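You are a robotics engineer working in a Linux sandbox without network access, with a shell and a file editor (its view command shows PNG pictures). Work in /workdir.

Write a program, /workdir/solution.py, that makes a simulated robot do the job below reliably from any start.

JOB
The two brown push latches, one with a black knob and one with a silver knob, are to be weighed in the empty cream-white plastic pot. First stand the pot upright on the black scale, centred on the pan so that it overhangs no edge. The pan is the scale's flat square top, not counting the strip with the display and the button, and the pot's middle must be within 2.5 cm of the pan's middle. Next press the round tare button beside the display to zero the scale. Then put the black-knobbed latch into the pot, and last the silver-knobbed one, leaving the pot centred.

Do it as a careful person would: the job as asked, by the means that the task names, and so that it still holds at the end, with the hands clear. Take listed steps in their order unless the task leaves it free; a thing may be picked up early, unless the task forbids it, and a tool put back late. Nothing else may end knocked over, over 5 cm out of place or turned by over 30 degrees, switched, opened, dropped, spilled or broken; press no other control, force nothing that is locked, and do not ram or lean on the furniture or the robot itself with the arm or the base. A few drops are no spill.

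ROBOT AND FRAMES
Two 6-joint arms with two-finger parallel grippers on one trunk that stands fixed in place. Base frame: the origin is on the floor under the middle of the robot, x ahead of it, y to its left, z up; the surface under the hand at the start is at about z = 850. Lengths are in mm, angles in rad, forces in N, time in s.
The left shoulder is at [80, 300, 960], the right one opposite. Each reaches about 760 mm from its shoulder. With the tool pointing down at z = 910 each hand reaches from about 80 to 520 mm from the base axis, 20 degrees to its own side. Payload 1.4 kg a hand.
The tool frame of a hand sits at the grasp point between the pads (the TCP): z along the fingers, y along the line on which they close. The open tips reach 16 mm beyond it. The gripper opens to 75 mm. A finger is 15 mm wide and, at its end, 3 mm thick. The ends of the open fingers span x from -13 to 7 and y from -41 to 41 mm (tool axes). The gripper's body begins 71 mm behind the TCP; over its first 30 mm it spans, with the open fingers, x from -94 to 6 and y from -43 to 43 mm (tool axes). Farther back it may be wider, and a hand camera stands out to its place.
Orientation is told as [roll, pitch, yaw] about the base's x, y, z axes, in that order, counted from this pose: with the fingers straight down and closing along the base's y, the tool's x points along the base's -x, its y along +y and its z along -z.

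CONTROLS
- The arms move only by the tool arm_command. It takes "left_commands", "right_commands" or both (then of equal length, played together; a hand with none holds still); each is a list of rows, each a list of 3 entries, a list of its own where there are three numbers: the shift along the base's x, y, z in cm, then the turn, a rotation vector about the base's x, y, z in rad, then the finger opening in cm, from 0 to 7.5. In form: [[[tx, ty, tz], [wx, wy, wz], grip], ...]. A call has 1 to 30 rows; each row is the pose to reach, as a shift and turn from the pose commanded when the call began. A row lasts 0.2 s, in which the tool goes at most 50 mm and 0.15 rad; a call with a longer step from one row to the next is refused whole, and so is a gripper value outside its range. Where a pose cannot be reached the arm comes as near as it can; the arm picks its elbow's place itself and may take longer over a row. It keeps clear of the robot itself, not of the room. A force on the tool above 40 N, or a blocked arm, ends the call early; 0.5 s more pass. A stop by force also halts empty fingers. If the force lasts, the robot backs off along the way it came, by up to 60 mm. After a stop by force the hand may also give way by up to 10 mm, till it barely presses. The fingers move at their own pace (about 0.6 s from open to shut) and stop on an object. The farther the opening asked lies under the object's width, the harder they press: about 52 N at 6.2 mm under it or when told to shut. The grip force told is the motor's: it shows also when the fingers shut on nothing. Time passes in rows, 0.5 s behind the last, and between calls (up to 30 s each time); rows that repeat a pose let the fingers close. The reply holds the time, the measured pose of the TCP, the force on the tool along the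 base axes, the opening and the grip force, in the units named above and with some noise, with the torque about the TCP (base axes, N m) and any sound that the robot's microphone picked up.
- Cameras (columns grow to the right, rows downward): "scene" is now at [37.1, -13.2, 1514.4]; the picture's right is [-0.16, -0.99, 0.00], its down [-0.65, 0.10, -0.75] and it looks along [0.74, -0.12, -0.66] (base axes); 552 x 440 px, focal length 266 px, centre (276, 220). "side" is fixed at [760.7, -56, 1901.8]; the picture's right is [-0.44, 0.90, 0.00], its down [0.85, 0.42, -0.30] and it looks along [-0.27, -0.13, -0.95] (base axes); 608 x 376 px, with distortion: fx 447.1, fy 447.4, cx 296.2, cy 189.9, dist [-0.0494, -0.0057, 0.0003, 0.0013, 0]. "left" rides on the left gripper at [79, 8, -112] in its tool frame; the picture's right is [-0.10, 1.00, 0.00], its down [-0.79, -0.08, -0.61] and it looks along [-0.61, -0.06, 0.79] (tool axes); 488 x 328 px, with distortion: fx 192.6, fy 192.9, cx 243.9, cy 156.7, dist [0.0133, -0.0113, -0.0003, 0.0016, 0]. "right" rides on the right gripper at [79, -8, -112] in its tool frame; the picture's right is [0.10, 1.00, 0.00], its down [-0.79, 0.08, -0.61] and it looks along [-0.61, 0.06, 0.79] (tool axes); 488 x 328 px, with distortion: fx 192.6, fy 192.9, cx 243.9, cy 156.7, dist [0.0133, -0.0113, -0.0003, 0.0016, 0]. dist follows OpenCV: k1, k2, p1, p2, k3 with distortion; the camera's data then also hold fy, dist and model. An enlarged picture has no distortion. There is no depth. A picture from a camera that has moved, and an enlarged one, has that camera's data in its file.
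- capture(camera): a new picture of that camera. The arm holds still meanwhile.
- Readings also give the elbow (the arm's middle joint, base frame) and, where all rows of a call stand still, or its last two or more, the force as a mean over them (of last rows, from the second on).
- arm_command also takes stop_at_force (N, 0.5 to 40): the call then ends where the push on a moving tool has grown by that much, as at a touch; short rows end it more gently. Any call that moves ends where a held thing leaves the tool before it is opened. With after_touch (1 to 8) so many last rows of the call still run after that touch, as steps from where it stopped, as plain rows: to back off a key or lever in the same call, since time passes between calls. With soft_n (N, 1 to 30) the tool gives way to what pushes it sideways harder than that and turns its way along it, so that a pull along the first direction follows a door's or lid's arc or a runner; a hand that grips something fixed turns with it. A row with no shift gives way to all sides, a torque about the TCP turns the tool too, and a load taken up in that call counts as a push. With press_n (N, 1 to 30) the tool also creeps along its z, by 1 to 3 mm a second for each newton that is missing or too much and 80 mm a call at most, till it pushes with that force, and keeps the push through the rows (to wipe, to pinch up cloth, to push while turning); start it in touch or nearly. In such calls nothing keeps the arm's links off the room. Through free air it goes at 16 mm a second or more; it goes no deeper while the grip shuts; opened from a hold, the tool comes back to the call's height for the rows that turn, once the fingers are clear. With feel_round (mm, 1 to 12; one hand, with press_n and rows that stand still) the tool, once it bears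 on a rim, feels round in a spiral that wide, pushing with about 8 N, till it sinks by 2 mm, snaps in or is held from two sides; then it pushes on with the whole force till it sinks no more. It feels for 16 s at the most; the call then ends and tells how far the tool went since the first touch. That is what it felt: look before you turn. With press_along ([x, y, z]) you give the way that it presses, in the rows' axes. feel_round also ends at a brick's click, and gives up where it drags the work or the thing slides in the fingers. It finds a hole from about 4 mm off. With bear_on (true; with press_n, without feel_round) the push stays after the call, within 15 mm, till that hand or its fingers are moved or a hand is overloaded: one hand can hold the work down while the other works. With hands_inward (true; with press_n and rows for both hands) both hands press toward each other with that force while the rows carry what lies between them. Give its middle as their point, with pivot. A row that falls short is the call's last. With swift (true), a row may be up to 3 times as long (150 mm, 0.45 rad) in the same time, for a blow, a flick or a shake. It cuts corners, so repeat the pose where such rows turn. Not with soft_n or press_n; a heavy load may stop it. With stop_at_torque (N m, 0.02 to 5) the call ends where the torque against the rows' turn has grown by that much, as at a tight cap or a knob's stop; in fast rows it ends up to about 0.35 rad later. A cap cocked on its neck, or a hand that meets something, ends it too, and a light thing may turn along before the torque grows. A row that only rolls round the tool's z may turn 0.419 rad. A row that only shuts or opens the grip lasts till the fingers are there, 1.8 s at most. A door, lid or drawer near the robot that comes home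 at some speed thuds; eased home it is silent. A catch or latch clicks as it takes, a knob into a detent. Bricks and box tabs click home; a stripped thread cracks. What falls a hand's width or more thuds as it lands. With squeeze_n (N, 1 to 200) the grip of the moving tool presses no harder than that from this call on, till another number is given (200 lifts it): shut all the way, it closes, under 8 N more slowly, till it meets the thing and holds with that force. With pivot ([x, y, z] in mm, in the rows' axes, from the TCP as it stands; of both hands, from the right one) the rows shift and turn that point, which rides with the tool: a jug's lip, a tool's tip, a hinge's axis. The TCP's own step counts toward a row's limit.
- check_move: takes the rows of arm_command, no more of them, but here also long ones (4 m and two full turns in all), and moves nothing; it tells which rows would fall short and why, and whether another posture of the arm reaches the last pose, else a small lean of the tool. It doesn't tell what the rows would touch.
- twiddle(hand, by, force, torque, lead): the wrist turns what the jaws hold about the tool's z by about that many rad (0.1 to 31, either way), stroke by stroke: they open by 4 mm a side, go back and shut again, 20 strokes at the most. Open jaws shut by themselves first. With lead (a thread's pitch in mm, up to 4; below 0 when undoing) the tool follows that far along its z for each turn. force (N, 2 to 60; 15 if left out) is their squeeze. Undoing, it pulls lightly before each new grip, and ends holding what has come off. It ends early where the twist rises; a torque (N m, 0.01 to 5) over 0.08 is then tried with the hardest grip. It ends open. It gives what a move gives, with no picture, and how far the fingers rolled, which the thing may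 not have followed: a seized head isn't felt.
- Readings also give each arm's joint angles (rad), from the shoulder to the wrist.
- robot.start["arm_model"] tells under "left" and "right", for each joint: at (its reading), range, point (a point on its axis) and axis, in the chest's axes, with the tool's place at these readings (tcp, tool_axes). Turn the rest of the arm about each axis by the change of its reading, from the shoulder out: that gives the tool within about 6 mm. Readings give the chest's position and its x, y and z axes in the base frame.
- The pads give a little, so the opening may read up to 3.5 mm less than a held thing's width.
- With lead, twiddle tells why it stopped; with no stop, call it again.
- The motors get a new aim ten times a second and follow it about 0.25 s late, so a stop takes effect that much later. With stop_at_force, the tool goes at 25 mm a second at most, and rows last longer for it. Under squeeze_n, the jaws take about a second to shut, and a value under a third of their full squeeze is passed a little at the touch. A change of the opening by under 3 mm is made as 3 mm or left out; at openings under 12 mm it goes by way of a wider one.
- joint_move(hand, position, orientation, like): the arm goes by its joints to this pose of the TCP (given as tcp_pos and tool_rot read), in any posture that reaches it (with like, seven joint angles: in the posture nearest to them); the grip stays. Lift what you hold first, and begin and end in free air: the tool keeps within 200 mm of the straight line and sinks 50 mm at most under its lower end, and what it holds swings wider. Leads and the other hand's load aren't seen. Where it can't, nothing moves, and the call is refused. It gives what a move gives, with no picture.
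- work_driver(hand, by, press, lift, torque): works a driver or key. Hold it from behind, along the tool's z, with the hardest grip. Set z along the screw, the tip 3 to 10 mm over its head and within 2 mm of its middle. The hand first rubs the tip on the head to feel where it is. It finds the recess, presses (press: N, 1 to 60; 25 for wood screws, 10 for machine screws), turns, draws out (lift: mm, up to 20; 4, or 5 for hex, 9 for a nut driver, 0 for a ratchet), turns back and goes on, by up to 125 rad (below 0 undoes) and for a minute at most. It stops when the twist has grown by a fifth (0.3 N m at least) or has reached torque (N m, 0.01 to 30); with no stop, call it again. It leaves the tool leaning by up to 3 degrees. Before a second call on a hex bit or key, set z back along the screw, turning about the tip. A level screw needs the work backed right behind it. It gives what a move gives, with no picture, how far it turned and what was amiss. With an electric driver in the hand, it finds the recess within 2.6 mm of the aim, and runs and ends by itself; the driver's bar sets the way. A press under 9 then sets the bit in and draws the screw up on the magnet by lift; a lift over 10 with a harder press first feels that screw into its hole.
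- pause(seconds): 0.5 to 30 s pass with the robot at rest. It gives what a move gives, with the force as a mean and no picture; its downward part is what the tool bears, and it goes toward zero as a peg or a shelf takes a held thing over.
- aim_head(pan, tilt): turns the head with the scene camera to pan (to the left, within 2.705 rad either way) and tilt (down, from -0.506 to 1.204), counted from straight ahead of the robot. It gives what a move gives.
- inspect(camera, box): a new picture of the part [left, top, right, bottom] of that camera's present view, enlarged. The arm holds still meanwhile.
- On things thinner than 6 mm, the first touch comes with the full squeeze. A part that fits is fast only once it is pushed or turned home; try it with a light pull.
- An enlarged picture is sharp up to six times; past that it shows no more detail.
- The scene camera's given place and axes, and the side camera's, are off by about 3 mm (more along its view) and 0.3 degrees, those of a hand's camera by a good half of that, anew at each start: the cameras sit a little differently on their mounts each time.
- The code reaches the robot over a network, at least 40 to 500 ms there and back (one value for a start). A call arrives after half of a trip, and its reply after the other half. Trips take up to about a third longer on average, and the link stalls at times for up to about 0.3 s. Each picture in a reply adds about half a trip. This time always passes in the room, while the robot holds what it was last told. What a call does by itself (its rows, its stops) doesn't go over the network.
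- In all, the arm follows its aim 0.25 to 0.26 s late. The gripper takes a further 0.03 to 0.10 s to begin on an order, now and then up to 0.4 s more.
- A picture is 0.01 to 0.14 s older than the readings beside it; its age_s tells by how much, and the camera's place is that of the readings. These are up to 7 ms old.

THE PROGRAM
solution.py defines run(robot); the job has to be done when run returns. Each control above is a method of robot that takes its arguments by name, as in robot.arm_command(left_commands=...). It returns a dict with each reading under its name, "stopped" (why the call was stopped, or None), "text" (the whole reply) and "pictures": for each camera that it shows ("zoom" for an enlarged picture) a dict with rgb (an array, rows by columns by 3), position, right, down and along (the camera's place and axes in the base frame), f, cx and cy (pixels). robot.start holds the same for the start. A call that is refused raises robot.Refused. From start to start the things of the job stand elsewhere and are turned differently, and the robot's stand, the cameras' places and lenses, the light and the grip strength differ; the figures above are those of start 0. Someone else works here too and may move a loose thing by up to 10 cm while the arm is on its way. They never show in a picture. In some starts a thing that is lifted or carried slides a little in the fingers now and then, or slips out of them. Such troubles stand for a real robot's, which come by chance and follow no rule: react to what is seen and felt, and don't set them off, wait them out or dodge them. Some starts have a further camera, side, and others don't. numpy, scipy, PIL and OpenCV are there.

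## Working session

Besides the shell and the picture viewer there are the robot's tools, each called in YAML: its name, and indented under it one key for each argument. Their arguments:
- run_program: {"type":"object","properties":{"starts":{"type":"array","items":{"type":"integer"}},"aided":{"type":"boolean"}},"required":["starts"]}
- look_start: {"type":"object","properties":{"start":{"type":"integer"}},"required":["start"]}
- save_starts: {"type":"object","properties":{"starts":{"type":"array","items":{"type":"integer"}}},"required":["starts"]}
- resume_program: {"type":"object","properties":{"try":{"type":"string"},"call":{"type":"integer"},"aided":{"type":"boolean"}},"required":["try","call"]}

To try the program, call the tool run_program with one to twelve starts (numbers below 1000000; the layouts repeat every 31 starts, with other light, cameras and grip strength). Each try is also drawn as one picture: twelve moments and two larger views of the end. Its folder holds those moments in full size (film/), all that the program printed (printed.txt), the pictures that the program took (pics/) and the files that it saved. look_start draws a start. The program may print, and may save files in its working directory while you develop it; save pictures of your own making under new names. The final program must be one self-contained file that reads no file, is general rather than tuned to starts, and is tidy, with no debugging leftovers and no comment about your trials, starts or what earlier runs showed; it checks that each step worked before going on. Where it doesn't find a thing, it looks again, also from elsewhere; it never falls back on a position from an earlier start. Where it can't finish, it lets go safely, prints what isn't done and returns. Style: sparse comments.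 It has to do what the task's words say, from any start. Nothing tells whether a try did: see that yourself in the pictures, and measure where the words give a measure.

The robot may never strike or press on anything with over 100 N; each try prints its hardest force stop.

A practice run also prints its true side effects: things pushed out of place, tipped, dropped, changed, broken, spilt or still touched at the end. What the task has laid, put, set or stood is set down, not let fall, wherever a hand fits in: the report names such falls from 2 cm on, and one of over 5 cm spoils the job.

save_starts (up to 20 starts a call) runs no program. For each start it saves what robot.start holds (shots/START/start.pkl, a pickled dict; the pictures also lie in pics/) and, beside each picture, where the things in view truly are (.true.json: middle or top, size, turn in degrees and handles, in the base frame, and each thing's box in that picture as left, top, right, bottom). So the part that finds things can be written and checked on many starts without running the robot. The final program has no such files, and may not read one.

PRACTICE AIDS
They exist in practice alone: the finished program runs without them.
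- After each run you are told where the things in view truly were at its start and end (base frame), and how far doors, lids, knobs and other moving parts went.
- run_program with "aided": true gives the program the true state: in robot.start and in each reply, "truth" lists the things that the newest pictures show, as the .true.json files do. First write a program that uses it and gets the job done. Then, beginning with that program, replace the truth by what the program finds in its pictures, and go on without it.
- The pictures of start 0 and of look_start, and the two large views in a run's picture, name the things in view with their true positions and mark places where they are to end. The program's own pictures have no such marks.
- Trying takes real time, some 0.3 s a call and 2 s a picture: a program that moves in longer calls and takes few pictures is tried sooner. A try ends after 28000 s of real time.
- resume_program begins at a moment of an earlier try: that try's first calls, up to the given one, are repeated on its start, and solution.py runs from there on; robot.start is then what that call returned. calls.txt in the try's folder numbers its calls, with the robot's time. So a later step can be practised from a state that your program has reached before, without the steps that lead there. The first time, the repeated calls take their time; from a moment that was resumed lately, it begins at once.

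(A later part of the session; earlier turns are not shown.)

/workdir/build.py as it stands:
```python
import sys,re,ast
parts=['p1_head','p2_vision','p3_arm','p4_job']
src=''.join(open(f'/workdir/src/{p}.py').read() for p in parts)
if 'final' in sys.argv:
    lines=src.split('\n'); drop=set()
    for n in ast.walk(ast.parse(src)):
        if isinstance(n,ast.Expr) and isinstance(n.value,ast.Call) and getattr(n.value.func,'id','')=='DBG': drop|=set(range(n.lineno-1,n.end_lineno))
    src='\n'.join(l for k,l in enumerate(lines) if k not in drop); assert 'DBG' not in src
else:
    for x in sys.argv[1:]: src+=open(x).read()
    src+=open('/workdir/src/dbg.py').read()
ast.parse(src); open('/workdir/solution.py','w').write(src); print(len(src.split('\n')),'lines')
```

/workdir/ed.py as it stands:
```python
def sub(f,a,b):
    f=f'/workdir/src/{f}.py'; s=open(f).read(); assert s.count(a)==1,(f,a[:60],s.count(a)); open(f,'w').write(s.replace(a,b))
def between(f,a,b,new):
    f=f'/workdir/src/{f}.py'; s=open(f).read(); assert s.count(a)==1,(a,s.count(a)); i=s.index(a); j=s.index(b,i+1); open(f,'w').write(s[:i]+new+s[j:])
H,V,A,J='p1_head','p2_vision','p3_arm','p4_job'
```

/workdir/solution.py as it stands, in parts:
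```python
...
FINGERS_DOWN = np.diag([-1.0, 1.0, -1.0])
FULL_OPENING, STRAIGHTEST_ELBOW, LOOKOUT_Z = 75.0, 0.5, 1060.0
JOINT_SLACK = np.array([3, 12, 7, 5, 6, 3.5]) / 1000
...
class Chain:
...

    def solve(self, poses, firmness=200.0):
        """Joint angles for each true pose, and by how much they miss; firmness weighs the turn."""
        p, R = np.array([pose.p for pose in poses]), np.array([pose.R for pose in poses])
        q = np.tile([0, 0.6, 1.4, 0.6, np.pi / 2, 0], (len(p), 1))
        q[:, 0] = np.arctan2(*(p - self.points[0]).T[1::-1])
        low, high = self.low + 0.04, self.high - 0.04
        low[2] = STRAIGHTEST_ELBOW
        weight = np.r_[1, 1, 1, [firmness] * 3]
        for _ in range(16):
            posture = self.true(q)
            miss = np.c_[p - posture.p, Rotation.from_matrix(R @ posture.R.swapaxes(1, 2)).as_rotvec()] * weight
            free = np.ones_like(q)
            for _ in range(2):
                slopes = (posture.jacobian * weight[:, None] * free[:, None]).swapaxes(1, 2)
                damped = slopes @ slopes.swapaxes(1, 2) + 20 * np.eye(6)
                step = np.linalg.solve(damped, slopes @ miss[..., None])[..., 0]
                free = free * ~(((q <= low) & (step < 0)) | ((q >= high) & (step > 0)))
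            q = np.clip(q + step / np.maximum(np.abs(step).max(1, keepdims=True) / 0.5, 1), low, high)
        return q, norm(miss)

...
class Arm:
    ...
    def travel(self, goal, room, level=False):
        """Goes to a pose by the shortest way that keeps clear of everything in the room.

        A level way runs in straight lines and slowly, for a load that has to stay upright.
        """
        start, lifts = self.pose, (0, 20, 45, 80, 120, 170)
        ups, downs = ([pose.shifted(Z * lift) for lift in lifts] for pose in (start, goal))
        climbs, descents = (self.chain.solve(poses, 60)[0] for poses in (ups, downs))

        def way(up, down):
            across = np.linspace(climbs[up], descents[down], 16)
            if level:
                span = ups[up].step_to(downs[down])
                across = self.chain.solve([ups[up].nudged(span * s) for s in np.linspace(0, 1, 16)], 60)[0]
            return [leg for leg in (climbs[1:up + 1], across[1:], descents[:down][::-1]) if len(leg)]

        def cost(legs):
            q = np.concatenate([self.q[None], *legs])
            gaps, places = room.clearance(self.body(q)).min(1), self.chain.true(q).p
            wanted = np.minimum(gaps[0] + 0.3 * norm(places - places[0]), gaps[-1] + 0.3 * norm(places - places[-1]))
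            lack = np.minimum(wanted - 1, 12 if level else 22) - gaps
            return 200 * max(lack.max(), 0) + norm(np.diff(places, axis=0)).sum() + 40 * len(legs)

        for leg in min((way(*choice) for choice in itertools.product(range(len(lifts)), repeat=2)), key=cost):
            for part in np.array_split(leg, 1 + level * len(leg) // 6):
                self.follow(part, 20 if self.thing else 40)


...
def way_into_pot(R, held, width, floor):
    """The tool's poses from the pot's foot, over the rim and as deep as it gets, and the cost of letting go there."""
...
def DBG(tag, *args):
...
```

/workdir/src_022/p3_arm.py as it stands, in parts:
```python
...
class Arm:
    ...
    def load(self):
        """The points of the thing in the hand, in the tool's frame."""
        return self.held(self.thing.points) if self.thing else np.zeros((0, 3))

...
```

```bash
cd /workdir && sed -n 291,560p src/p4_job.py; cat src/dbg.py
```

```text
        for arm in self.arms[::-1]:
            for y in (-150, 150, -450) if arm.name == 'right' else (100, -200, 400):
                if found is None:
                    arm.swing(arm.lookout(arm.heading(np.array([550, y, 0])), 520))
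                    view = arm.look(self.bench)
                    found = spot(Bench([view]), lambda *_: view, *known)
            self.park(arm)
        if found is None:
            self.vain_searches += 1
            raise Unseen(f'the {name} was not found')
        return found

    def survey(self):
        """Finds the scale and the pot with the hands out of the way. Tells whether the display has changed."""
        for arm in self.arms:
            self.park(arm)
        self.map_bench()
        scale = self.search('scale', spot_scale, self.room and self.room.scale)
        if self.room is None:
            along = self.overview.pose.R[:, 2]
            shift = along * (BENCH_Z - scale.p[2]) / along[2]
            self.head_error, scale = self.head_error + shift, scale.shifted(shift)
            self.map_bench()
        pot = self.search('pot', spot_pot, scale)
        self.room = Room(scale, pot, self.room.latches if self.room else {}, None)
        view = self.zoom(scale(DISPLAY), 0.2)
        before, self.display = self.display, display_ink(view, scale)
        DBG('display', view, self.display, None if before is None or self.display is None else ink_change(before, self.display))
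        return None if before is None or self.display is None else ink_change(before, self.display) > 0.27

    def find_the_rest(self, changed):
        """Finds the latches that are still to go in; one that is gone while the weight has changed is in."""
        latches = {}
        while self.to_add and not latches:
            try:
                least = 0.6 if self.released else 0.48
                latches = self.search(self.to_add[0] + '-knobbed latch', spot_latches, self.room, self.to_add, least)
            except Unseen:
                if not (self.carried and (changed or self.released)):
                    raise
                self.count_latch()
        solids = [self.room.scale(SCALE_TOP), self.room.pot(POT_SOLID), *(p(LATCH_POINTS) for p in latches.values())]
        self.room = self.room._replace(latches=latches, clutter=self.bench.clutter(solids))
        self.carried = self.released = False

    def count_latch(self):
        self.to_add.pop(0)
        self.carried = self.released = False

    def watch(self, view, shape, pose):
        """Where the thing is in a hand's picture; if it is in sight, it has to be about where it is expected."""
        if view.within(view.project(pose(shape.edges(view, pose)[:, :3]))).sum() < 20:
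            DBG('unseen ' + shape.name)
            return pose
        shifts = lattice(2.5 * outward(6), 2.5 * outward(6), 4 * outward(3 if shape is POT else 0))
        found, met = track(view, shape, [pose], shifts, shape.freedom)
        DBG('watch ' + shape.name, view, shape.edges, found, met, pose.step_to(found))
        if met < 0.45 * 0.9 ** min(self.setbacks, 3):
            raise Setback(f'the {shape.name} is not where it was expected')
        return found

    # Handling

    def approach(self, arm, goal, opening):
        """Lets the hand find its true pose high over the bench, then brings it to the goal."""
        arm.grip = opening
        distance = norm((goal.p - arm.chain.points[0])[:2])
        wanted = max(len(arm.chain.fixes), 1) + 1
        for off, short in ((0, 0), (0.25, 70), (-0.25, 0), (0.5, 0), (-0.5, 70)):
            if len(arm.chain.fixes) < wanted:
                arm.swing(arm.lookout(arm.heading(goal.p) + off, min(distance, 520) - short))
                arm.look(self.bench)
        arm.travel(goal, self.room)

    def take(self, arm, shape, pose, grip, width, opening):
        """Closes in on a thing under the eye of the hand's camera and grips it."""
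        self.approach(arm, (pose @ grip).shifted(Z * 60), opening)
        pose = self.watch(arm.look(self.bench), shape, pose)
        arm.go((pose @ grip).shifted(Z * 28))
        for _ in range(2):
            pose = self.watch(arm.look(self.bench), shape, pose)
            arm.lower(pose @ grip)
        DBG('at grip', (pose @ grip).inverse()(arm.pose.p))
        arm.thing, arm.held = shape, arm.pose.inverse() @ pose
        self.refuge = arm.pose, pose(shape.points)[:, 2].min()
        arm.set_grip(0, squeeze_n=40)
        if not (arm.holding and -6 < arm.opening - width < 9):
            arm.let_go(opening)
            raise Setback(f'the fingers missed the {shape.name}')
        arm.held = arm.pose.inverse() @ Pose(pose.p, (arm.pose @ grip.inverse()).R)

    def see_hold(self, arm):
        """Finds how the thing sits in the fingers now. Gives the hand's picture, with the thing left out."""
        view = arm.look(self.bench)
        in_hand = copy.copy(view)
        in_hand.pose = arm.mount
        found, met = find_hold(in_hand, arm.thing, arm.held, arm.opening, -Z @ arm.pose.R)
        DBG('held ' + arm.thing.name, view, arm.thing.edges, arm.pose @ found, met, arm.held.step_to(found))
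        if met > 0.5:
            arm.held = found
        view.hide(arm.pose(arm.load))
        return view

    def check_hold(self, arm):
        """The same, but the thing has to be there, and the pot has to be held by more than the fingers' tips."""
        if not arm.holding:
            raise Setback(f'the {arm.thing.name} has slipped out')
        view = self.see_hold(arm)
        if arm.thing is POT:
            depth = POT_H - arm.held.inverse()(finger_points(0))[:, 2].min()
            DBG('pot depth', depth, 'tilt', np.degrees(np.arccos((arm.pose @ arm.held).R[2, 2])))
            if depth < 7 or arm.opening < 2:
                raise Setback('the pot has slid down in the fingers')
        return view

    def put_down(self, arm):
        """Takes what the hand holds to the last place where it could safely stand."""
        pose, floor = self.refuge
        if norm((pose.p - arm.pose.p)[:2]) > 15:
            room = self.room.without('pot' if arm.thing is POT else self.to_add[0])
            if room.pot:
                arm.withdraw()
            self.see_hold(arm)
            arm.travel(arm.resting(pose, floor + 20), room, level=True)
        arm.lower(arm.resting(pose, floor - 1))

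    def recover(self):
        """Puts down what a hand still holds, and takes the hands out of the way."""
        self.setbacks += 1
        for arm in self.arms:
            try:
                if arm.thing:
                    arm.set_grip(0)
                    if arm.holding:
                        self.put_down(arm)
            except Exception as reason:
                print(f'While putting down: {reason}')
            try:
                if arm.thing:
                    arm.let_go(20)
                self.park(arm)
            except Exception as reason:
                print(f'While clearing the hands: {reason}')

    # The steps

    def centre_pot(self):
        """Carries the pot to the pan's middle, or slides it there if it stands on the pan already."""
        room, middle = self.room, self.room.scale(PAN)
        arm, grip, pot, goal = plan_pot_move(self.arms, room, Pose(middle), self.setbacks)
        DBG('pot plan', arm.name, pot @ grip)
        self.take(arm, POT, pot, grip, POT_R - POT_INNER_R, 45)
        if room.pot_offset() < np.inf:
            goal, heights = Pose(middle, pot.R), (0, -1.5)
        else:
            heights = (10, -1.5)
            arm.rise(arm.resting(arm.pose, max(PAN_Z, self.refuge[1]) + 18))
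            self.check_hold(arm)
            arm.travel(arm.resting(goal @ arm.held.inverse(), PAN_Z + 20), room.without('pot'), level=True)
        for height in heights:
            self.refuge = arm.pose, PAN_Z
            self.watch(self.check_hold(arm), SCALE, room.scale)
            arm.lower(arm.resting(goal @ arm.held.inverse(), PAN_Z + height))
        DBG('set down', (arm.pose @ arm.held).p - middle)
        arm.let_go(24)
        self.centrings += 1

    def tare(self):
        """Presses the button, deeper step by step until it clicks."""
        arm, touch = plan_press(self.arms, self.room, self.setbacks)
        DBG('tare plan', arm.name, touch)
        self.approach(arm, touch.shifted(Z * 45), 0)
        for height in (20, 4):
            view = arm.look(self.bench)
            self.watch(view, SCALE, self.room.scale)
            self.watch(view, POT, self.room.pot)
            arm.lower(touch.shifted(Z * height))
        arm.clicked, self.pressed = False, True
        for _ in range(5):
            if not arm.clicked:
                arm.go(touch.shifted(-Z * PRESS_DEPTH), 3)
                DBG('press', arm.pose.p - touch.p, arm.clicked)
        self.clicked = arm.clicked
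        arm.rise(touch.shifted(Z * 35))

    def add_latch(self):
        room, colour = self.room, self.to_add[0]
        floor = POT_FLOOR + (3 if colour == 'black' else 33)
        arm, grip = plan_latch_move(self.arms, room, colour, floor, self.setbacks)
        DBG('latch plan', colour, arm.name, room.latches[colour] @ grip.pose, 'risk', grip.risk, grip.opening, float(grip.width))
        self.take(arm, LATCH, room.latches[colour], grip.pose, grip.width, grip.opening)
        self.carried, room, pot, width = True, room.without(colour), room.pot, arm.opening + 1
        arm.rise(arm.pose.shifted(Z * 25))
        self.check_hold(arm)
        axes = plan_release(arm, room, arm.held, width, floor)
        high, deep, _ = way_into_pot(axes, arm.held, width, floor)
        DBG('release plan', deep)
        # The latch has to clear the rim even if it swings down on the way.
        dangling = norm((arm.load - PAD)[:, ::2]).max()
        taller = pot.shifted(Z * max(POT_H + dangling - high(PAD)[2], 10))
        arm.travel(high.shifted(taller.p + Z * 16), room._replace(pot=taller))
        for _ in range(2):
            pot = self.watch(self.check_hold(arm), POT, pot)
            high, deep, _ = way_into_pot(axes, arm.held, width, floor)
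            arm.lower(high.shifted(pot.p))
        try:
            arm.go(high.nudged(high.step_to(deep) / 2).shifted(pot.p), 8)
            arm.lower(deep.shifted(pot.p), stop_at_force=22)
        except Stopped:
            if not arm.holding or arm.pose(arm.load)[:, 2].min() > pot.p[2] + POT_H - 20:
                raise
        DBG('deep', arm.look(self.bench), pot_edges, pot, arm.pose.p - pot.p - deep.p, 'lowest', arm.pose(arm.load)[:, 2].min() - pot.p[2], 'tilt', np.degrees(np.arccos((arm.pose @ arm.held).R[2, 2])), 'mid', (arm.pose @ arm.held).p[2] - pot.p[2])
        self.released = arm.holding
        arm.let_go(RELEASE_WIDENING + 2)
        arm.go(high.shifted(pot.p), 10)

    def allowed_offset(self):
        """The empty pot is centred closely, to leave room for the nudges that the latches give it."""
        if self.centrings > 3:
            return 18
        return 14 if self.tared or self.centrings > 1 else 9

    def advance(self):
        """Looks at the bench, checks the last step and does the next one. Tells whether all is done."""
        changed = self.survey()
        if self.pressed:
            self.tared, self.pressed = self.clicked or bool(changed), False
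        if self.released and changed and self.room.pot_offset() < 30:
            self.count_latch()
        self.find_the_rest(changed)
        self.placed = self.room.pot_offset() < self.allowed_offset()
        DBG('state', self.room.pot_offset(), (self.room.pot.p - self.room.scale(PAN))[:2], 'changed', changed, 'tared', self.tared, self.to_add)
        if not self.placed:
            self.tared &= len(self.to_add) < 2
            self.centre_pot()
        elif not self.tared:
            self.tare()
        elif self.to_add:
            self.add_latch()
        else:
            return True
        self.setbacks = 0
        return False

    def left_to_do(self):
        steps = ['centring the pot on the pan'] * (not self.placed) + ['zeroing the scale'] * (not self.tared)
        return steps + [f'putting in the {colour}-knobbed latch' for colour in self.to_add]


def run(robot):
    job = Job(robot)
    for _ in range(14):
        try:
            if job.advance():
                print('Done: the pot is centred, the scale was zeroed and both latches are in.')
                return
        except Exception as reason:
            print(f'Setback: {reason}')
            DBG('setback', reason)
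            job.recover()
            if job.vain_searches > 4:
                break
    job.recover()
    print('Not done:', ', '.join(job.left_to_do()) or 'the last check')

import pickle, time, traceback
LOG = []
def _fmt(a):
    if isinstance(a, Pose):
        z = a.R[:, 2]
        if z[2] < -0.1:
            return '%s pitch %.0f head %.0f ydir %.0f/%.0f' % (np.round(a.p, 1), np.degrees(np.arccos(np.clip(-z[2], -1, 1))), np.degrees(np.arctan2(z[1], z[0])), np.degrees(np.arctan2(a.R[1, 1], a.R[0, 1])), np.degrees(np.arcsin(a.R[2, 1])))
        return '%s rot%s' % (np.round(a.p, 1), np.degrees(turn_vector(a.R)).round())
    if isinstance(a, np.ndarray):
        return str(np.round(a, 2 if a.size == 6 else 1)) if a.size < 20 else 'arr'
    if isinstance(a, (float, np.floating)):
        return '%.2f' % a
    return str(a)
NOTES = []
def DBG(tag, *args):
    np.set_printoptions(suppress=True, linewidth=200)
    args = list(args)
    if tag == 'setback' and not isinstance(args[0], Setback): print(traceback.format_exc()[-700:])
    if args and isinstance(args[0], View):
        view = args.pop(0); im = np.uint8(np.clip(view.rgb - 6, 0, 255))[..., ::-1].copy()
        try:
            if args and callable(args[0]):
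                edges = args.pop(0)
                for u in view.project(args[0](edges(view, args[0])[:, :3])):
                    cv2.circle(im, tuple(np.int32(np.clip(u, -999, 999) * 16)), 10, (0, 255, 0), -1, cv2.LINE_AA, 4)
            elif args and isinstance(args[0], np.ndarray) and args[0].ndim == 2:
                k = args[0]; im[:k.shape[0], :k.shape[1]] = np.uint8(k * 255)[..., None]
        except Exception: pass
        cv2.imwrite('d%03d_%s.jpg' % (len(LOG), tag.replace(' ', '_')), im)
    line = '%d %s %s' % (len(LOG), tag, ' '.join(map(_fmt, args)))
    NOTES.append(line)
    if tag.startswith('!'): print(line)
class Logged:
    def __init__(s, r): s.r = r; s.start = r.start; s.Refused = r.Refused
    def __getattr__(s, name):
        def call(**kw):
            out = getattr(s.r, name)(**kw); LOG.append((name, kw, out))
            if name == 'arm_command':
                h = 'left' if 'left_commands' in kw else 'right'; rows = kw[h + '_commands']
                extra = [l for l in out['text'].split('\n') if not l.startswith(('left', 'right', 't:', 'chest', 'head'))]
                NOTES.append('   %d t%.0f %s n%d d%s g%.0f -> %s op %.1f gf %.0f F%s %s' % (len(LOG), out['t'], h[0], len(rows), np.round(np.array(rows[-1][0]) * 10, 1), rows[-1][2] * 10, out[h + '_tcp_pos'], out[h + '_opening'], out[h + '_grasp_force'], np.round(out[h + '_wrist_force']), ' | '.join(extra)[:300]))
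                if out['stopped'] or 'sound' in out['text']: print(len(LOG), 'STOP' if out['stopped'] else '', ' | '.join(extra)[:200])
            return out
        return call
_locate = Bench.locate
def _loc(self, view, tool, step):
    f = _locate(self, view, tool, step)
    DBG('fix', tool, *(['none'] if f is None else [f[0][:3], np.degrees(f[0][3:]), 'sd', np.sqrt(np.diag(f[1]))[:3]]))
    return f
Bench.locate = _loc
_run = run
def run(robot):
    t0 = time.process_time()
    try: _run(Logged(robot))
    except Exception: print(traceback.format_exc()[-900:])
    finally:
        print('calls', len(LOG), 'pics', sum(n in ('capture', 'inspect') for n, _, _ in LOG), 'cpu %.0f' % (time.process_time() - t0))
        open('notes.txt', 'w').write('\n'.join(NOTES) + '\n')
        pickle.dump((robot.start, LOG), open('log.pkl', 'wb'))
```

```bash
cd /workdir && ls runs | tail -15; grep -n "" runs/024_start215/notes.txt | cut -c1-260 | sed -n '95,190p'
```

```text
023_start204
023_start205
023_start206
024_start207
024_start208
024_start209
024_start210
024_start211
024_start212
024_start213
024_start214
024_start215
024_start216
024_start217
024_start218
95:71 shortfall 6.31
96:   72 t110 r n7 d[  0.5  -2.5 -16.6] g0 -> [582.7, -16.7, 883.7] op 0.0 gf 44 F[2. 2. 6.] heard: click
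97:72 press [ 1.5  1.2 -2.7] True
98:   73 t112 r n6 d[-0.3  1.6 55.4] g0 -> [579.8, -18.8, 915.1] op 0.0 gf 43 F[-2. -0. -2.] 
99:   74 t114 r n2 d[-0.9  4.2  6. ] g0 -> [580.2, -16.2, 924.2] op 0.0 gf 44 F[-1. -1. -2.] 
100:   75 t116 r n7 d[-1.  -0.4 65.5] g0 -> [579.4, -16.3, 999.4] op 0.0 gf 43 F[-8. -4. -5.] 
101:   76 t122 r n27 d[-379.5 -541.9   67.3] g0 -> [201.7, -557.8, 1065.7] op 0.0 gf 44 F[ 1. -2.  3.] 
102:82 scale [673.9  42.1 850. ] rot[ 0.  0. -0.] 0.80
103:83 pot [692.6  40.2 868. ] rot[0. 0. 0.] 0.99
104:84 display arr 0.92
105:85 latch [ 667.7 -281.3  857.5] rot[-0.  0. 14.] 0.80 1.09
106:86 latch [524.3 -86.7 857.5] rot[  0.   0. -40.] 0.78 -0.18
107:86 state 1.91 [ 0.6 -1.8] changed True tared True ['black', 'silver']
108:86 plan cost 17.22
109:86 latch plan black right [507.8 -73.  869.5] pitch 15 head -40 ydir -130/0 risk 1.08 54.80 32.80
110:   87 t136 r n23 d[225.9 440.3  -9.8] g55 -> [422.2, -117.5, 1055.9] op 55.1 gf 0 F[-4. -3. -4.] 
111:88 fix [ 424.3 -116.2 1054.4] pitch 18 head 26 ydir 117/-0 [-0.1 -0.1  1. ] [ 0.2 -0.2 -0. ] sd [1.  1.5 1.5]
112:   89 t143 r n29 d[  79.4   37.7 -121.8] g55 -> [504.5, -80.3, 937.1] op 55.1 gf 0 F[-2. -2.  0.] 
113:   90 t145 r n3 d[ 2.9  7.3 -9.7] g55 -> [507.0, -71.3, 927.2] op 55.1 gf 0 F[-2. -2.  0.] 
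114:91 fix [508.8 -72.3 929.3] pitch 15 head -42 ydir -130/1 [-0.9 -2.2 -0.7] [-0.   0.  -0.4] sd [0.7 0.6 0.6]
115:91 watch latch [524.9 -86.3 852.3] rot[  0.   0. -40.] 0.76 [ 0.58  0.35 -5.24  0.    0.   -0.01]
116:   92 t147 r n4 d[  1.4   2.3 -25. ] g55 -> [507.7, -70.6, 890.1] op 55.1 gf 0 F[6. 4. 0.] 
117:93 fix [508.8 -73.8 890.8] pitch 15 head -40 ydir -130/0 [-0.4 -0.1 -0.2] [-0.1 -0.1  0. ] sd [0.4 0.4 0.3]
118:93 watch latch [524.7 -86.5 853.9] rot[  0.   0. -40.] 0.79 [-0.23 -0.16  1.61  0.    0.    0.  ]
119:   94 t149 r n4 d[ -2.   -0.3 -22.2] g55 -> [508.0, -69.6, 881.9] op 55.1 gf 0 F[-6. -5.  0.] 
120:94 shortfall 2.88
121:   95 t150 r n3 d[ -0.8  -0.5 -11.9] g55 -> [508.1, -69.6, 871.2] op 55.1 gf 0 F[-0. -0.  2.] 
122:95 shortfall 3.88
123:   96 t152 r n2 d[-0.6 -0.3 -6. ] g55 -> [507.2, -70.6, 865.3] op 55.0 gf 0 F[-1. -0.  2.] 
124:96 shortfall 3.86
125:97 fix [507.8 -73.6 865.9] pitch 15 head -42 ydir -130/1 [ 0.3 -0.3  0.9] [ 0.1 -0.1 -0. ] sd [0.2 0.4 0.3]
126:97 watch latch [524.8 -86.3 855.4] rot[  0.   0. -41.] 0.83 [ 0.17  0.23  1.54  0.   -0.   -0.02]
127:   98 t154 r n2 d[1.8 2.5 3.6] g55 -> [507.6, -69.7, 865.1] op 55.1 gf 0 F[-5. -4. -2.] 
128:98 shortfall 0.16
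129:98 at grip [-0.   0.1  0.7]
130:   99 t156 r n3 d[0. 0. 0.] g0 -> [508.7, -68.7, 865.7] op 33.3 gf 34 F[-5. -3. -1.] 
131:   100 t157 r n5 d[ 1.4  1.  36.7] g0 -> [507.6, -69.0, 888.9] op 33.3 gf 34 F[-3. -3. -1.] 
132:101 fix [508.8 -72.4 890.1] pitch 15 head -41 ydir -131/-0 [-0.   0.1 -0.3] [ 0.  -0.1  0. ] sd [0.4 0.4 0.3]
133:101 held latch [525.7 -85.7 879.1] rot[ -1.   1. -42.] 0.88 [ 0.87 -2.01 -0.59 -0.03 -0.01  0.01]
134:101 plan cost 22.18
135:101 release plan [  9.4  11.7 103.3] pitch 80 head 51 ydir 141/0
136:   102 t162 r n14 d[ 11.2   5.6 171. ] g0 -> [519.7, -62.1, 1056.3] op 33.3 gf 34 F[7. 5. 3.] 
137:   103 t169 r n29 d[165.7  93.9  30.9] g0 -> [684.7, 34.0, 1094.4] op 33.3 gf 34 F[-3. -1.  0.] 
138:   104 t170 r n3 d[3.9 1.5 9.8] g0 -> [689.6, 34.5, 1105.4] op 33.3 gf 34 F[3. 2. 3.] 
139:   105 t172 r n4 d[ -3.8  -0.5 -48.2] g0 -> [686.4, 36.4, 1067.1] op 33.3 gf 34 F[4. 1. 4.] 
140:106 fix [ 686.8   37.5 1068.3] pitch 81 head 50 ydir 140/0 none
141:106 fix [ 686.8   37.5 1068.3] pitch 81 head 50 ydir 140/0 none
142:106 fix [ 686.8   37.5 1068.3] pitch 81 head 50 ydir 140/0 none
143:106 held latch [ 694.1   44.2 1048.8] rot[  96.   41. -103.] 0.84 [-0.29 -0.31 -3.28  0.11  0.19  0.01]
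144:106 unseen pot 
145:   107 t174 r n2 d[ 0.6 -0.8  4.1] g0 -> [687.4, 35.4, 1065.1] op 33.3 gf 35 F[-6. -2. -5.] 
146:107 shortfall 12.01
147:   108 t175 r n4 d[  1.3   1.3 -21.1] g0 -> [690.4, 36.2, 1046.3] op 33.3 gf 34 F[10.  4.  5.] 
148:108 shortfall 13.86
149:   109 t176 r n2 d[ 0.2 -1.8 -7.1] g0 -> [691.9, 35.6, 1042.1] op 33.3 gf 34 F[10.  3.  4.] 
150:109 shortfall 16.67
151:   110 t177 r n2 d[-4.9  1.8 -2.8] g0 -> [691.9, 35.5, 1042.1] op 33.3 gf 34 F[9. 4. 4.] 
152:110 shortfall 19.49
153:111 fix [ 692.3   37.1 1042.8] pitch 80 head 51 ydir 141/-0 none
154:111 fix [ 692.3   37.1 1042.8] pitch 80 head 51 ydir 141/-0 none
155:111 fix [ 692.3   37.1 1042.8] pitch 80 head 51 ydir 141/-0 none
156:111 held latch [ 699.1   43.  1023.1] rot[  97.   40. -104.] 0.83 [ 0.02 -0.13 -0.51  0.02 -0.02  0.  ]
157:111 unseen pot 
158:   112 t179 r n2 d[-2.7  0.9 -3. ] g0 -> [692.3, 36.0, 1037.0] op 33.3 gf 34 F[10.  5.  5.] 
159:112 shortfall -1.44
160:   113 t180 r n2 d[-2.8  0.5 -0.1] g0 -> [692.3, 36.0, 1037.0] op 33.3 gf 34 F[12.  4.  5.] 
161:113 shortfall -1.44
162:   114 t182 r n6 d[  4.1  11.4 -33.3] g0 -> [696.6, 40.7, 1023.4] op 33.3 gf 34 F[3. 1. 3.] 
163:   115 t184 r n7 d[  7.   12.5 -39.4] g0 -> [706.4, 51.6, 988.0] op 33.3 gf 34 F[4. 2. 3.] 
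164:115 shortfall 3.91
165:   116 t185 r n3 d[ -2.6   1.3 -13. ] g0 -> [706.4, 53.1, 968.2] op 33.3 gf 34 F[9. 4. 3.] 
166:116 shortfall -2.39
167:   117 t186 r n2 d[-4.   1.2  0.1] g0 -> [705.6, 54.8, 969.2] op 33.3 gf 34 F[3. 1. 0.] 
168:117 shortfall -2.55
169:   118 t187 r n2 d[ 0.2 -3.6 -0.3] g0 -> [705.6, 54.9, 969.1] op 33.3 gf 34 F[4. 1. 0.] 
170:118 shortfall -2.55
171:119 fix [705.3  56.9 969.3] pitch 80 head 51 ydir 141/0 none
172:119 fix [705.3  56.9 969.3] pitch 80 head 51 ydir 141/0 none
173:119 fix [705.3  56.9 969.3] pitch 80 head 51 ydir 141/0 none
174:119 deep [692.6  40.2 868. ] rot[0. 0. 0.] [ 1.1  2.2 -1.5] lowest 41.43 tilt 85.74 mid 81.66
175:   120 t189 r n3 d[0. 0. 0.] g43 -> [705.6, 55.0, 969.5] op 43.3 gf 0 F[6. 2. 1.] 
176:   121 t191 r n9 d[-15.7 -22.   68.7] g43 -> [703.8, 53.3, 978.0] op 43.3 gf 0 F[-2. -1. -4.] 
177:   122 t193 r n9 d[-5.   0.9 93.1] g43 -> [701.7, 52.7, 1067.8] op 43.3 gf 0 F[12.  4.  5.] 
178:   123 t200 r n29 d[-379.9 -637.1    2.7] g43 -> [398.4, -665.9, 1112.7] op 43.3 gf 0 F[-1.  3. -4.] stops so far: 1 | stopped in row 29 (right hand): the arm was blocked; the commanded pose is now the measured one
179:123 setback the right arm was stopped: stopped in row 29 (right hand): the arm was blocked; the commanded pose is now the measured one
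180:   124 t201 r n14 d[-197.   108.1  -54.2] g43 -> [398.4, -665.9, 1112.7] op 43.3 gf 0 F[-1.  3. -4.] stops so far: 1
181:   125 t205 r n14 d[-198.4  109.7  -55.4] g43 -> [203.8, -555.2, 1057.2] op 43.3 gf 0 F[ 2. -3.  2.] stops so far: 1
182:131 scale [673.9  42.1 850. ] rot[ 0.  0. -0.] 0.86
183:132 pot [694.7  41.2 868. ] rot[0. 0. 0.] 0.98
184:133 display arr 0.93
185:134 latch [ 667.7 -281.3  857.5] rot[-0.  0. 14.] 0.80 1.10
186:134 state 2.92 [ 2.8 -0.8] changed True tared True ['silver']
187:134 plan cost 7.83
188:134 latch plan silver right [ 680.7 -277.9  869.1] pitch 42 head 14 ydir 104/-0 risk 1.77 54.80 32.80
189:   135 t215 r n14 d[286.2 270.3  -2.4] g55 -> [484.7, -285.8, 1058.2] op 55.3 gf 0 F[-7. -0. -4.] stops so far: 1
190:136 fix [ 486.7 -285.7 1057.4] pitch 20 head 1 ydir 92/-0 [-0.6  1.6 -0. ] [ 0.3 -0.4 -0. ] sd [1.1 1.2 1. ]
```

```bash
cd /workdir && cat > /tmp/j.py <<'E'
import pickle,numpy as np,sys
np.set_printoptions(suppress=True,linewidth=200,precision=3)
s,L=pickle.load(open('runs/024_start215/log.pkl','rb'))
print(s['arm_model']['right'])
for k,(n,kw,o) in enumerate(L,1):
    if 99<=k<=125 and n=='arm_command': print(k,np.array(o['right_joint angles']),o['right_tcp_pos'],o['right_tool_rot'],o['right_elbow'])
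print(L[120][2]['text'])
E
python /tmp/j.py
```

```text
{'at': [-0.00175, 0.46845, 0.0, 1.62822, 1.04493, 1.56399, -0.00436], 'range': [[-2.58309, 3.01942], [-1.53589, 2.05949], [0.0, 0.0], [0.03491, 3.05433], [-1.53589, 1.53589], [0.03491, 3.10669], [-2.05949, 2.05949]], 'point': [[60.0, -300.0, -40.9], [80.0, -300.0, 0.0], [80.0, -300.0, 0.0], [199.2, -300.2, 235.6], [441.2, -300.7, 164.4], [480.7, -300.8, 90.4], [441.2, -300.5, 55.1]], 'axis': [[0.0, 0.0, 1.0], [0.0018, 1.0, 0.0], [0.0, 0.0, 0.0], [0.0018, 1.0, 0.0], [0.0018, 1.0, 0.0], [-1.0, 0.0018, 0.0001], [-0.0001, 0.0069, -1.0]], 'slides': [False, False, False, False, False, False, False], 'tcp': [397.2, -299.7, -75.9], 'tool_axes': [[-1.0, -0.0026, 0.0], [-0.0026, 1.0, 0.0069], [-0.0001, 0.0069, -1.0]]}
99 [ 0.634  0.894  0.     1.054  1.145  1.801 -1.845] [508.7, -68.7, 865.7] [0.016, 0.235, 2.475] [242.0, -166.0, 1125.1]
100 [ 0.634  0.878  0.     0.99   1.227  1.801 -1.845] [507.6, -69.0, 888.9] [0.016, 0.234, 2.475] [240.0, -168.1, 1129.0]
102 [ 0.637  0.782  0.     0.539  1.478  1.813 -1.742] [519.7, -62.1, 1056.3] [-0.309, 0.283, 2.292] [225.8, -178.2, 1146.9]
103 [ 0.408  1.121  0.     0.269  0.365  1.157 -0.208] [684.7, 34.0, 1094.4] [-0.667, -1.358, 1.508] [296.0, -198.1, 1074.9]
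104 [ 0.389  1.199  0.     0.138  0.333  1.11  -0.098] [689.6, 34.5, 1105.4] [-0.539, -1.466, 1.396] [306.0, -198.9, 1056.0]
105 [ 0.384  1.281  0.     0.054  0.422  1.058 -0.124] [686.4, 36.4, 1067.1] [-0.189, -1.405, 1.096] [313.1, -198.2, 1035.1]
107 [ 0.38   1.281  0.     0.063  0.415  1.047 -0.136] [687.4, 35.4, 1065.1] [-0.252, -1.403, 1.166] [313.1, -198.2, 1035.1]
108 [ 0.38   1.318  0.     0.049  0.414  1.042 -0.138] [690.4, 36.2, 1046.3] [-0.172, -1.388, 1.094] [316.1, -198.0, 1026.1]
109 [ 0.38   1.323  0.     0.051  0.412  1.049 -0.147] [691.9, 35.6, 1042.1] [-0.204, -1.381, 1.12] [316.0, -198.0, 1024.9]
110 [ 0.38   1.323  0.     0.051  0.412  1.049 -0.147] [691.9, 35.5, 1042.1] [-0.204, -1.38, 1.119] [316.0, -198.0, 1024.9]
112 [ 0.38   1.33   0.     0.049  0.414  1.047 -0.147] [692.3, 36.0, 1037.0] [-0.178, -1.375, 1.094] [317.0, -196.9, 1023.0]
113 [ 0.38   1.33   0.     0.049  0.414  1.047 -0.147] [692.3, 36.0, 1037.0] [-0.178, -1.375, 1.094] [317.0, -196.9, 1023.0]
114 [ 0.384  1.358  0.     0.058  0.37   1.049 -0.147] [696.6, 40.7, 1023.4] [-0.204, -1.382, 1.122] [318.1, -196.0, 1016.0]
115 [ 0.396  1.436  0.     0.065  0.26   1.065 -0.138] [706.4, 51.6, 988.0] [-0.267, -1.4, 1.18] [320.0, -190.9, 995.0]
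116 [ 0.398  1.468  0.     0.056  0.262  1.066 -0.138] [706.4, 53.1, 968.2] [-0.171, -1.381, 1.087] [319.8, -190.0, 986.9]
117 [ 0.4    1.466  0.     0.063  0.255  1.059 -0.138] [705.6, 54.8, 969.2] [-0.178, -1.384, 1.103] [319.8, -190.0, 988.1]
118 [ 0.4    1.466  0.     0.063  0.255  1.059 -0.138] [705.6, 54.9, 969.1] [-0.178, -1.384, 1.103] [319.8, -190.0, 988.1]
120 [ 0.4    1.466  0.     0.061  0.251  1.058 -0.138] [705.6, 55.0, 969.5] [-0.19, -1.386, 1.114] [320.0, -189.8, 987.0]
121 [ 0.396  1.45   0.     0.061  0.269  1.049 -0.136] [703.8, 53.3, 978.0] [-0.173, -1.388, 1.103] [320.0, -191.2, 992.1]
122 [ 0.41   1.335  0.     0.051  0.248  1.129 -0.084] [701.7, 52.7, 1067.8] [-0.787, -1.491, 1.641] [313.9, -190.1, 1022.0]
123 [-0.855  0.888  0.     0.012  1.552  1.454 -0.099] [398.4, -665.9, 1112.7] [0.035, -0.696, -0.726] [208.0, -469.9, 1126.1]
124 [-0.855  0.888  0.     0.012  1.552  1.454 -0.099] [398.4, -665.9, 1112.7] [0.035, -0.696, -0.726] [208.0, -469.9, 1126.1]
125 [-1.077 -0.063  0.     1.58   1.248  1.506 -0.117] [203.8, -555.2, 1057.2] [0.018, -0.382, -0.949] [62.1, -302.9, 1223.0]
t: 190.7
left_tcp_pos: [192.3, 566.3, 1065.0]
left_tool_rot: [-0.012, -0.44, 1.004]
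left_wrist_force: [-0.8, 0.7, 0.4]
left_ft_torque: [0.02, 0.0, 0.0]
left_opening: 29.6
left_grasp_force: 0.0
left_joint angles: [-1.131, -0.091, 0.0, 1.587, 1.211, 1.504, -0.113]
left_elbow: [58.0, 296.0, 1223.0]
right_tcp_pos: [703.8, 53.3, 978.0]
right_tool_rot: [-0.173, -1.388, 1.103]
right_wrist_force: [-1.5, -1.2, -3.9]
right_ft_torque: [0.01, 0.02, -0.1]
right_opening: 43.3
right_grasp_force: 0.1
right_joint angles: [0.396, 1.45, 0.0, 0.061, 0.269, 1.049, -0.136]
right_elbow: [320.0, -191.2, 992.1]
right hand out of reach, approached as far as the arm can: row 3 (row 3: joint 3 at its end (1 is at the shoulder); short by 11.0 mm and 0.0 rad)
right joints allow a turn about the tool's z of: [0.175, 0.0]
chest position: [-0.2, 0.0, 960.1]
chest axes: [[1.0, 0.0, 0.0], [0.0, 1.0, 0.0], [0.0, 0.0, 1.0]]
head pan, tilt: [-0.098, 0.899]
```

```bash
cd /workdir && cat > /tmp/j2.py <<'E'
import pickle,numpy as np,sys,glob
np.set_printoptions(suppress=True,linewidth=200,precision=3)
for r in sorted(glob.glob('runs/02[2-4]_*')):
    s,L=pickle.load(open(r+'/log.pkl','rb'))
    m=min((o[h+'_joint angles'][3],k,h) for k,(n,kw,o) in enumerate(L,1) if n=='arm_command' for h in ('left','right'))
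    print(r,m)
E
python /tmp/j2.py
```

```text
runs/022_start179 (0.468, 187, 'right')
runs/022_start182 (0.3, 100, 'right')
runs/022_start184 (0.428, 106, 'right')
runs/022_start186 (0.407, 92, 'right')
runs/022_start187 (0.424, 132, 'right')
runs/022_start188 (0.389, 137, 'right')
runs/022_start189 (0.358, 100, 'right')
runs/022_start190 (0.339, 144, 'right')
runs/022_start191 (0.325, 118, 'right')
runs/022_start192 (0.38, 141, 'right')
runs/022_start193 (0.45, 140, 'right')
runs/022_start194 (0.29, 101, 'right')
runs/023_start195 (0.476, 142, 'right')
runs/023_start196 (0.461, 113, 'right')
runs/023_start197 (0.492, 151, 'right')
runs/023_start198 (0.325, 119, 'right')
runs/023_start199 (0.457, 98, 'right')
runs/023_start200 (0.464, 139, 'right')
runs/023_start201 (0.454, 138, 'right')
runs/023_start202 (0.476, 137, 'right')
runs/023_start203 (0.452, 181, 'right')
runs/023_start204 (0.429, 122, 'right')
runs/023_start205 (0.412, 127, 'right')
runs/023_start206 (0.483, 140, 'right')
runs/024_start207 (0.344, 139, 'right')
runs/024_start208 (0.326, 129, 'right')
runs/024_start209 (0.475, 101, 'right')
runs/024_start210 (0.396, 137, 'right')
runs/024_start211 (0.482, 100, 'right')
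runs/024_start212 (0.435, 40, 'left')
runs/024_start213 (0.408, 146, 'left')
runs/024_start214 (0.335, 135, 'right')
runs/024_start215 (0.012, 123, 'right')
runs/024_start216 (0.457, 107, 'right')
runs/024_start217 (0.337, 153, 'right')
runs/024_start218 (0.342, 142, 'right')
```

```bash
cd /workdir && cat > /tmp/e.py <<'E'
from ed import *
sub(H,"FULL_OPENING, STRAIGHTEST_ELBOW, LOOKOUT_Z = 75.0, 0.5, 1060.0","FULL_OPENING, LOOKOUT_Z = 75.0, 1060.0\n# The elbow is kept bent, and more so on long ways, since it would stay over-stretched once it went through straight.\nSTRAIGHTEST_ELBOW, TRAVEL_ELBOW = 0.5, 0.68")
sub(A,"def solve(self, poses, firmness=200.0):","def solve(self, poses, firmness=200.0, elbow=STRAIGHTEST_ELBOW):")
sub(A,"low[2] = STRAIGHTEST_ELBOW","low[2] = elbow")
sub(A,"        climbs, descents = (self.chain.solve(poses, 60)[0] for poses in (ups, downs))","        elbow = STRAIGHTEST_ELBOW if level else TRAVEL_ELBOW\n        climbs, descents = (self.chain.solve(poses, 60, elbow)[0] for poses in (ups, downs))")
sub(J,"        high, deep, _ = way_into_pot(axes, arm.held, width, floor)\n        DBG('release plan', deep)","        high = way_into_pot(axes, arm.held, width, floor)[0]\n        DBG('release plan', high)")
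E
PYTHONPATH=. python /tmp/e.py && python build.py && awk 'length>120' solution.py | grep -v DBG | head; cp -r src src_025; cat rep.py; python - <<'E'
import pickle,numpy as np,glob
# where in the runs did the elbow reading get small
import collections
for r in sorted(glob.glob('runs/02[2-4]_*')):
    s,L=pickle.load(open(r+'/log.pkl','rb'))
    notes={int(l.split()[0]):l for l in open(r+'/notes.txt') if l.startswith('   ')}
    for k,(n,kw,o) in enumerate(L,1):
        if n=='arm_command' and min(o['left_joint angles'][3],o['right_joint angles'][3])<0.345 and '215' not in r: print(r[-3:],min(o['left_joint angles'][3],o['right_joint angles'][3]),notes[k][:100].strip())
E
```

```text
1548 lines
            return '%s pitch %.0f head %.0f ydir %.0f/%.0f' % (np.round(a.p, 1), np.degrees(np.arccos(np.clip(-z[2], -1, 1))), np.degrees(np.arctan2(z[1], z[0])), np.degrees(np.arctan2(a.R[1, 1], a.R[0, 1])), np.degrees(np.arcsin(a.R[2, 1])))
                extra = [l for l in out['text'].split('\n') if not l.startswith(('left', 'right', 't:', 'chest', 'head'))]
                NOTES.append('   %d t%.0f %s n%d d%s g%.0f -> %s op %.1f gf %.0f F%s %s' % (len(LOG), out['t'], h[0], len(rows), np.round(np.array(rows[-1][0]) * 10, 1), rows[-1][2] * 10, out[h + '_tcp_pos'], out[h + '_opening'], out[h + '_grasp_force'], np.round(out[h + '_wrist_force']), ' | '.join(extra)[:300]))
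                if out['stopped'] or 'sound' in out['text']: print(len(LOG), 'STOP' if out['stopped'] else '', ' | '.join(extra)[:200])
        print('calls', len(LOG), 'pics', sum(n in ('capture', 'inspect') for n, _, _ in LOG), 'cpu %.0f' % (time.process_time() - t0))
import sys,glob,re
pat=sys.argv[2] if len(sys.argv)>2 else 'state|setback|deep|plan (left|right|black|silver)|set down|stopped'
for d in sorted(glob.glob(f'/workdir/runs/{sys.argv[1]}')):
    print('==',d.split('/')[-1])
    for l in open(d+'/notes.txt'):
        if re.search(pat,l):
            l=re.sub(r' rot\[[^\]]*\]| ydir \S+|changed |tared ','',l.strip()); l=re.sub(r' +',' ',l).replace("'",'')
            if ' deep ' in l: l=re.sub(r'deep \[[^\]]*\]','deep',l)
            print(l[:140])
182 0.3 100 t152 r n29 d[127.2 113.2 -11.6] g0 -> [581.1, 124.1, 1069.5] op 33.2 gf 35 F[-2. -1.  0.]
182 0.311 101 t153 r n3 d[6.5 8.6 3.8] g0 -> [588.2, 133.3, 1075.1] op 33.2 gf 35 F[ 0.  1. -1.]
190 0.339 144 t266 r n3 d[-8.9 21.1 15.7] g0 -> [553.5, 2.1, 1099.6] op 33.6 gf 36 F[2. 1. 1.]
191 0.325 118 t190 r n3 d[ 7.3 10.2 12.6] g0 -> [598.4, -97.5, 1093.2] op 33.1 gf 35 F[-2. -1. -1.]
194 0.29 101 t136 r n21 d[ 77.2 168.3  -5.2] g0 -> [641.8, -166.3, 1062.5] op 33.2 gf 35 F[-4. -1. -1.]
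198 0.325 119 t224 r n3 d[ 4.6 14.1 10.8] g0 -> [596.8, -137.6, 1082.4] op 33.2 gf 36 F[ 4. -0.  1.]
207 0.344 139 t228 r n29 d[ 22.2 241.9 215.4] g0 -> [605.6, -155.0, 1113.4] op 33.1 gf 33 F[ 2.  1. -0.]
208 0.326 129 t223 r n8 d[-7.9 -2.2 68.7] g43 -> [550.9, 27.3, 1018.0] op 43.2 gf 0 F[4. 3. 1.]
214 0.335 135 t224 r n3 d[ 2.2 11.4 27.2] g0 -> [682.5, -49.1, 1150.6] op 33.1 gf 38 F[-5. -3. -3.]
217 0.34 141 t192 r n3 d[-16.3  14.8  10.4] g0 -> [556.2, -199.7, 1073.7] op 32.9 gf 36 F[5. 0. 1.]
217 0.337 153 t213 r n13 d[ -0.5   1.4 134.6] g53 -> [674.2, -501.0, 999.1] op 52.9 gf 0 F[4. 0. 1.]
218 0.342 142 t231 r n29 d[ -5.7 231.6 -18.4] g0 -> [560.4, 43.6, 1056.3] op 33.1 gf 34 F[-6. -4. -3.]
```

```bash
cd /workdir && cat > /tmp/e.py <<'E'
from ed import *
sub(H,"# The elbow is kept bent, and more so on long ways, since it would stay over-stretched once it went through straight.\n","# Least elbow angles: it is kept from going through straight, with more margin on long ways.\n")
E
PYTHONPATH=. python /tmp/e.py && python build.py && cp src/* src_025/
```

```text
1548 lines
```

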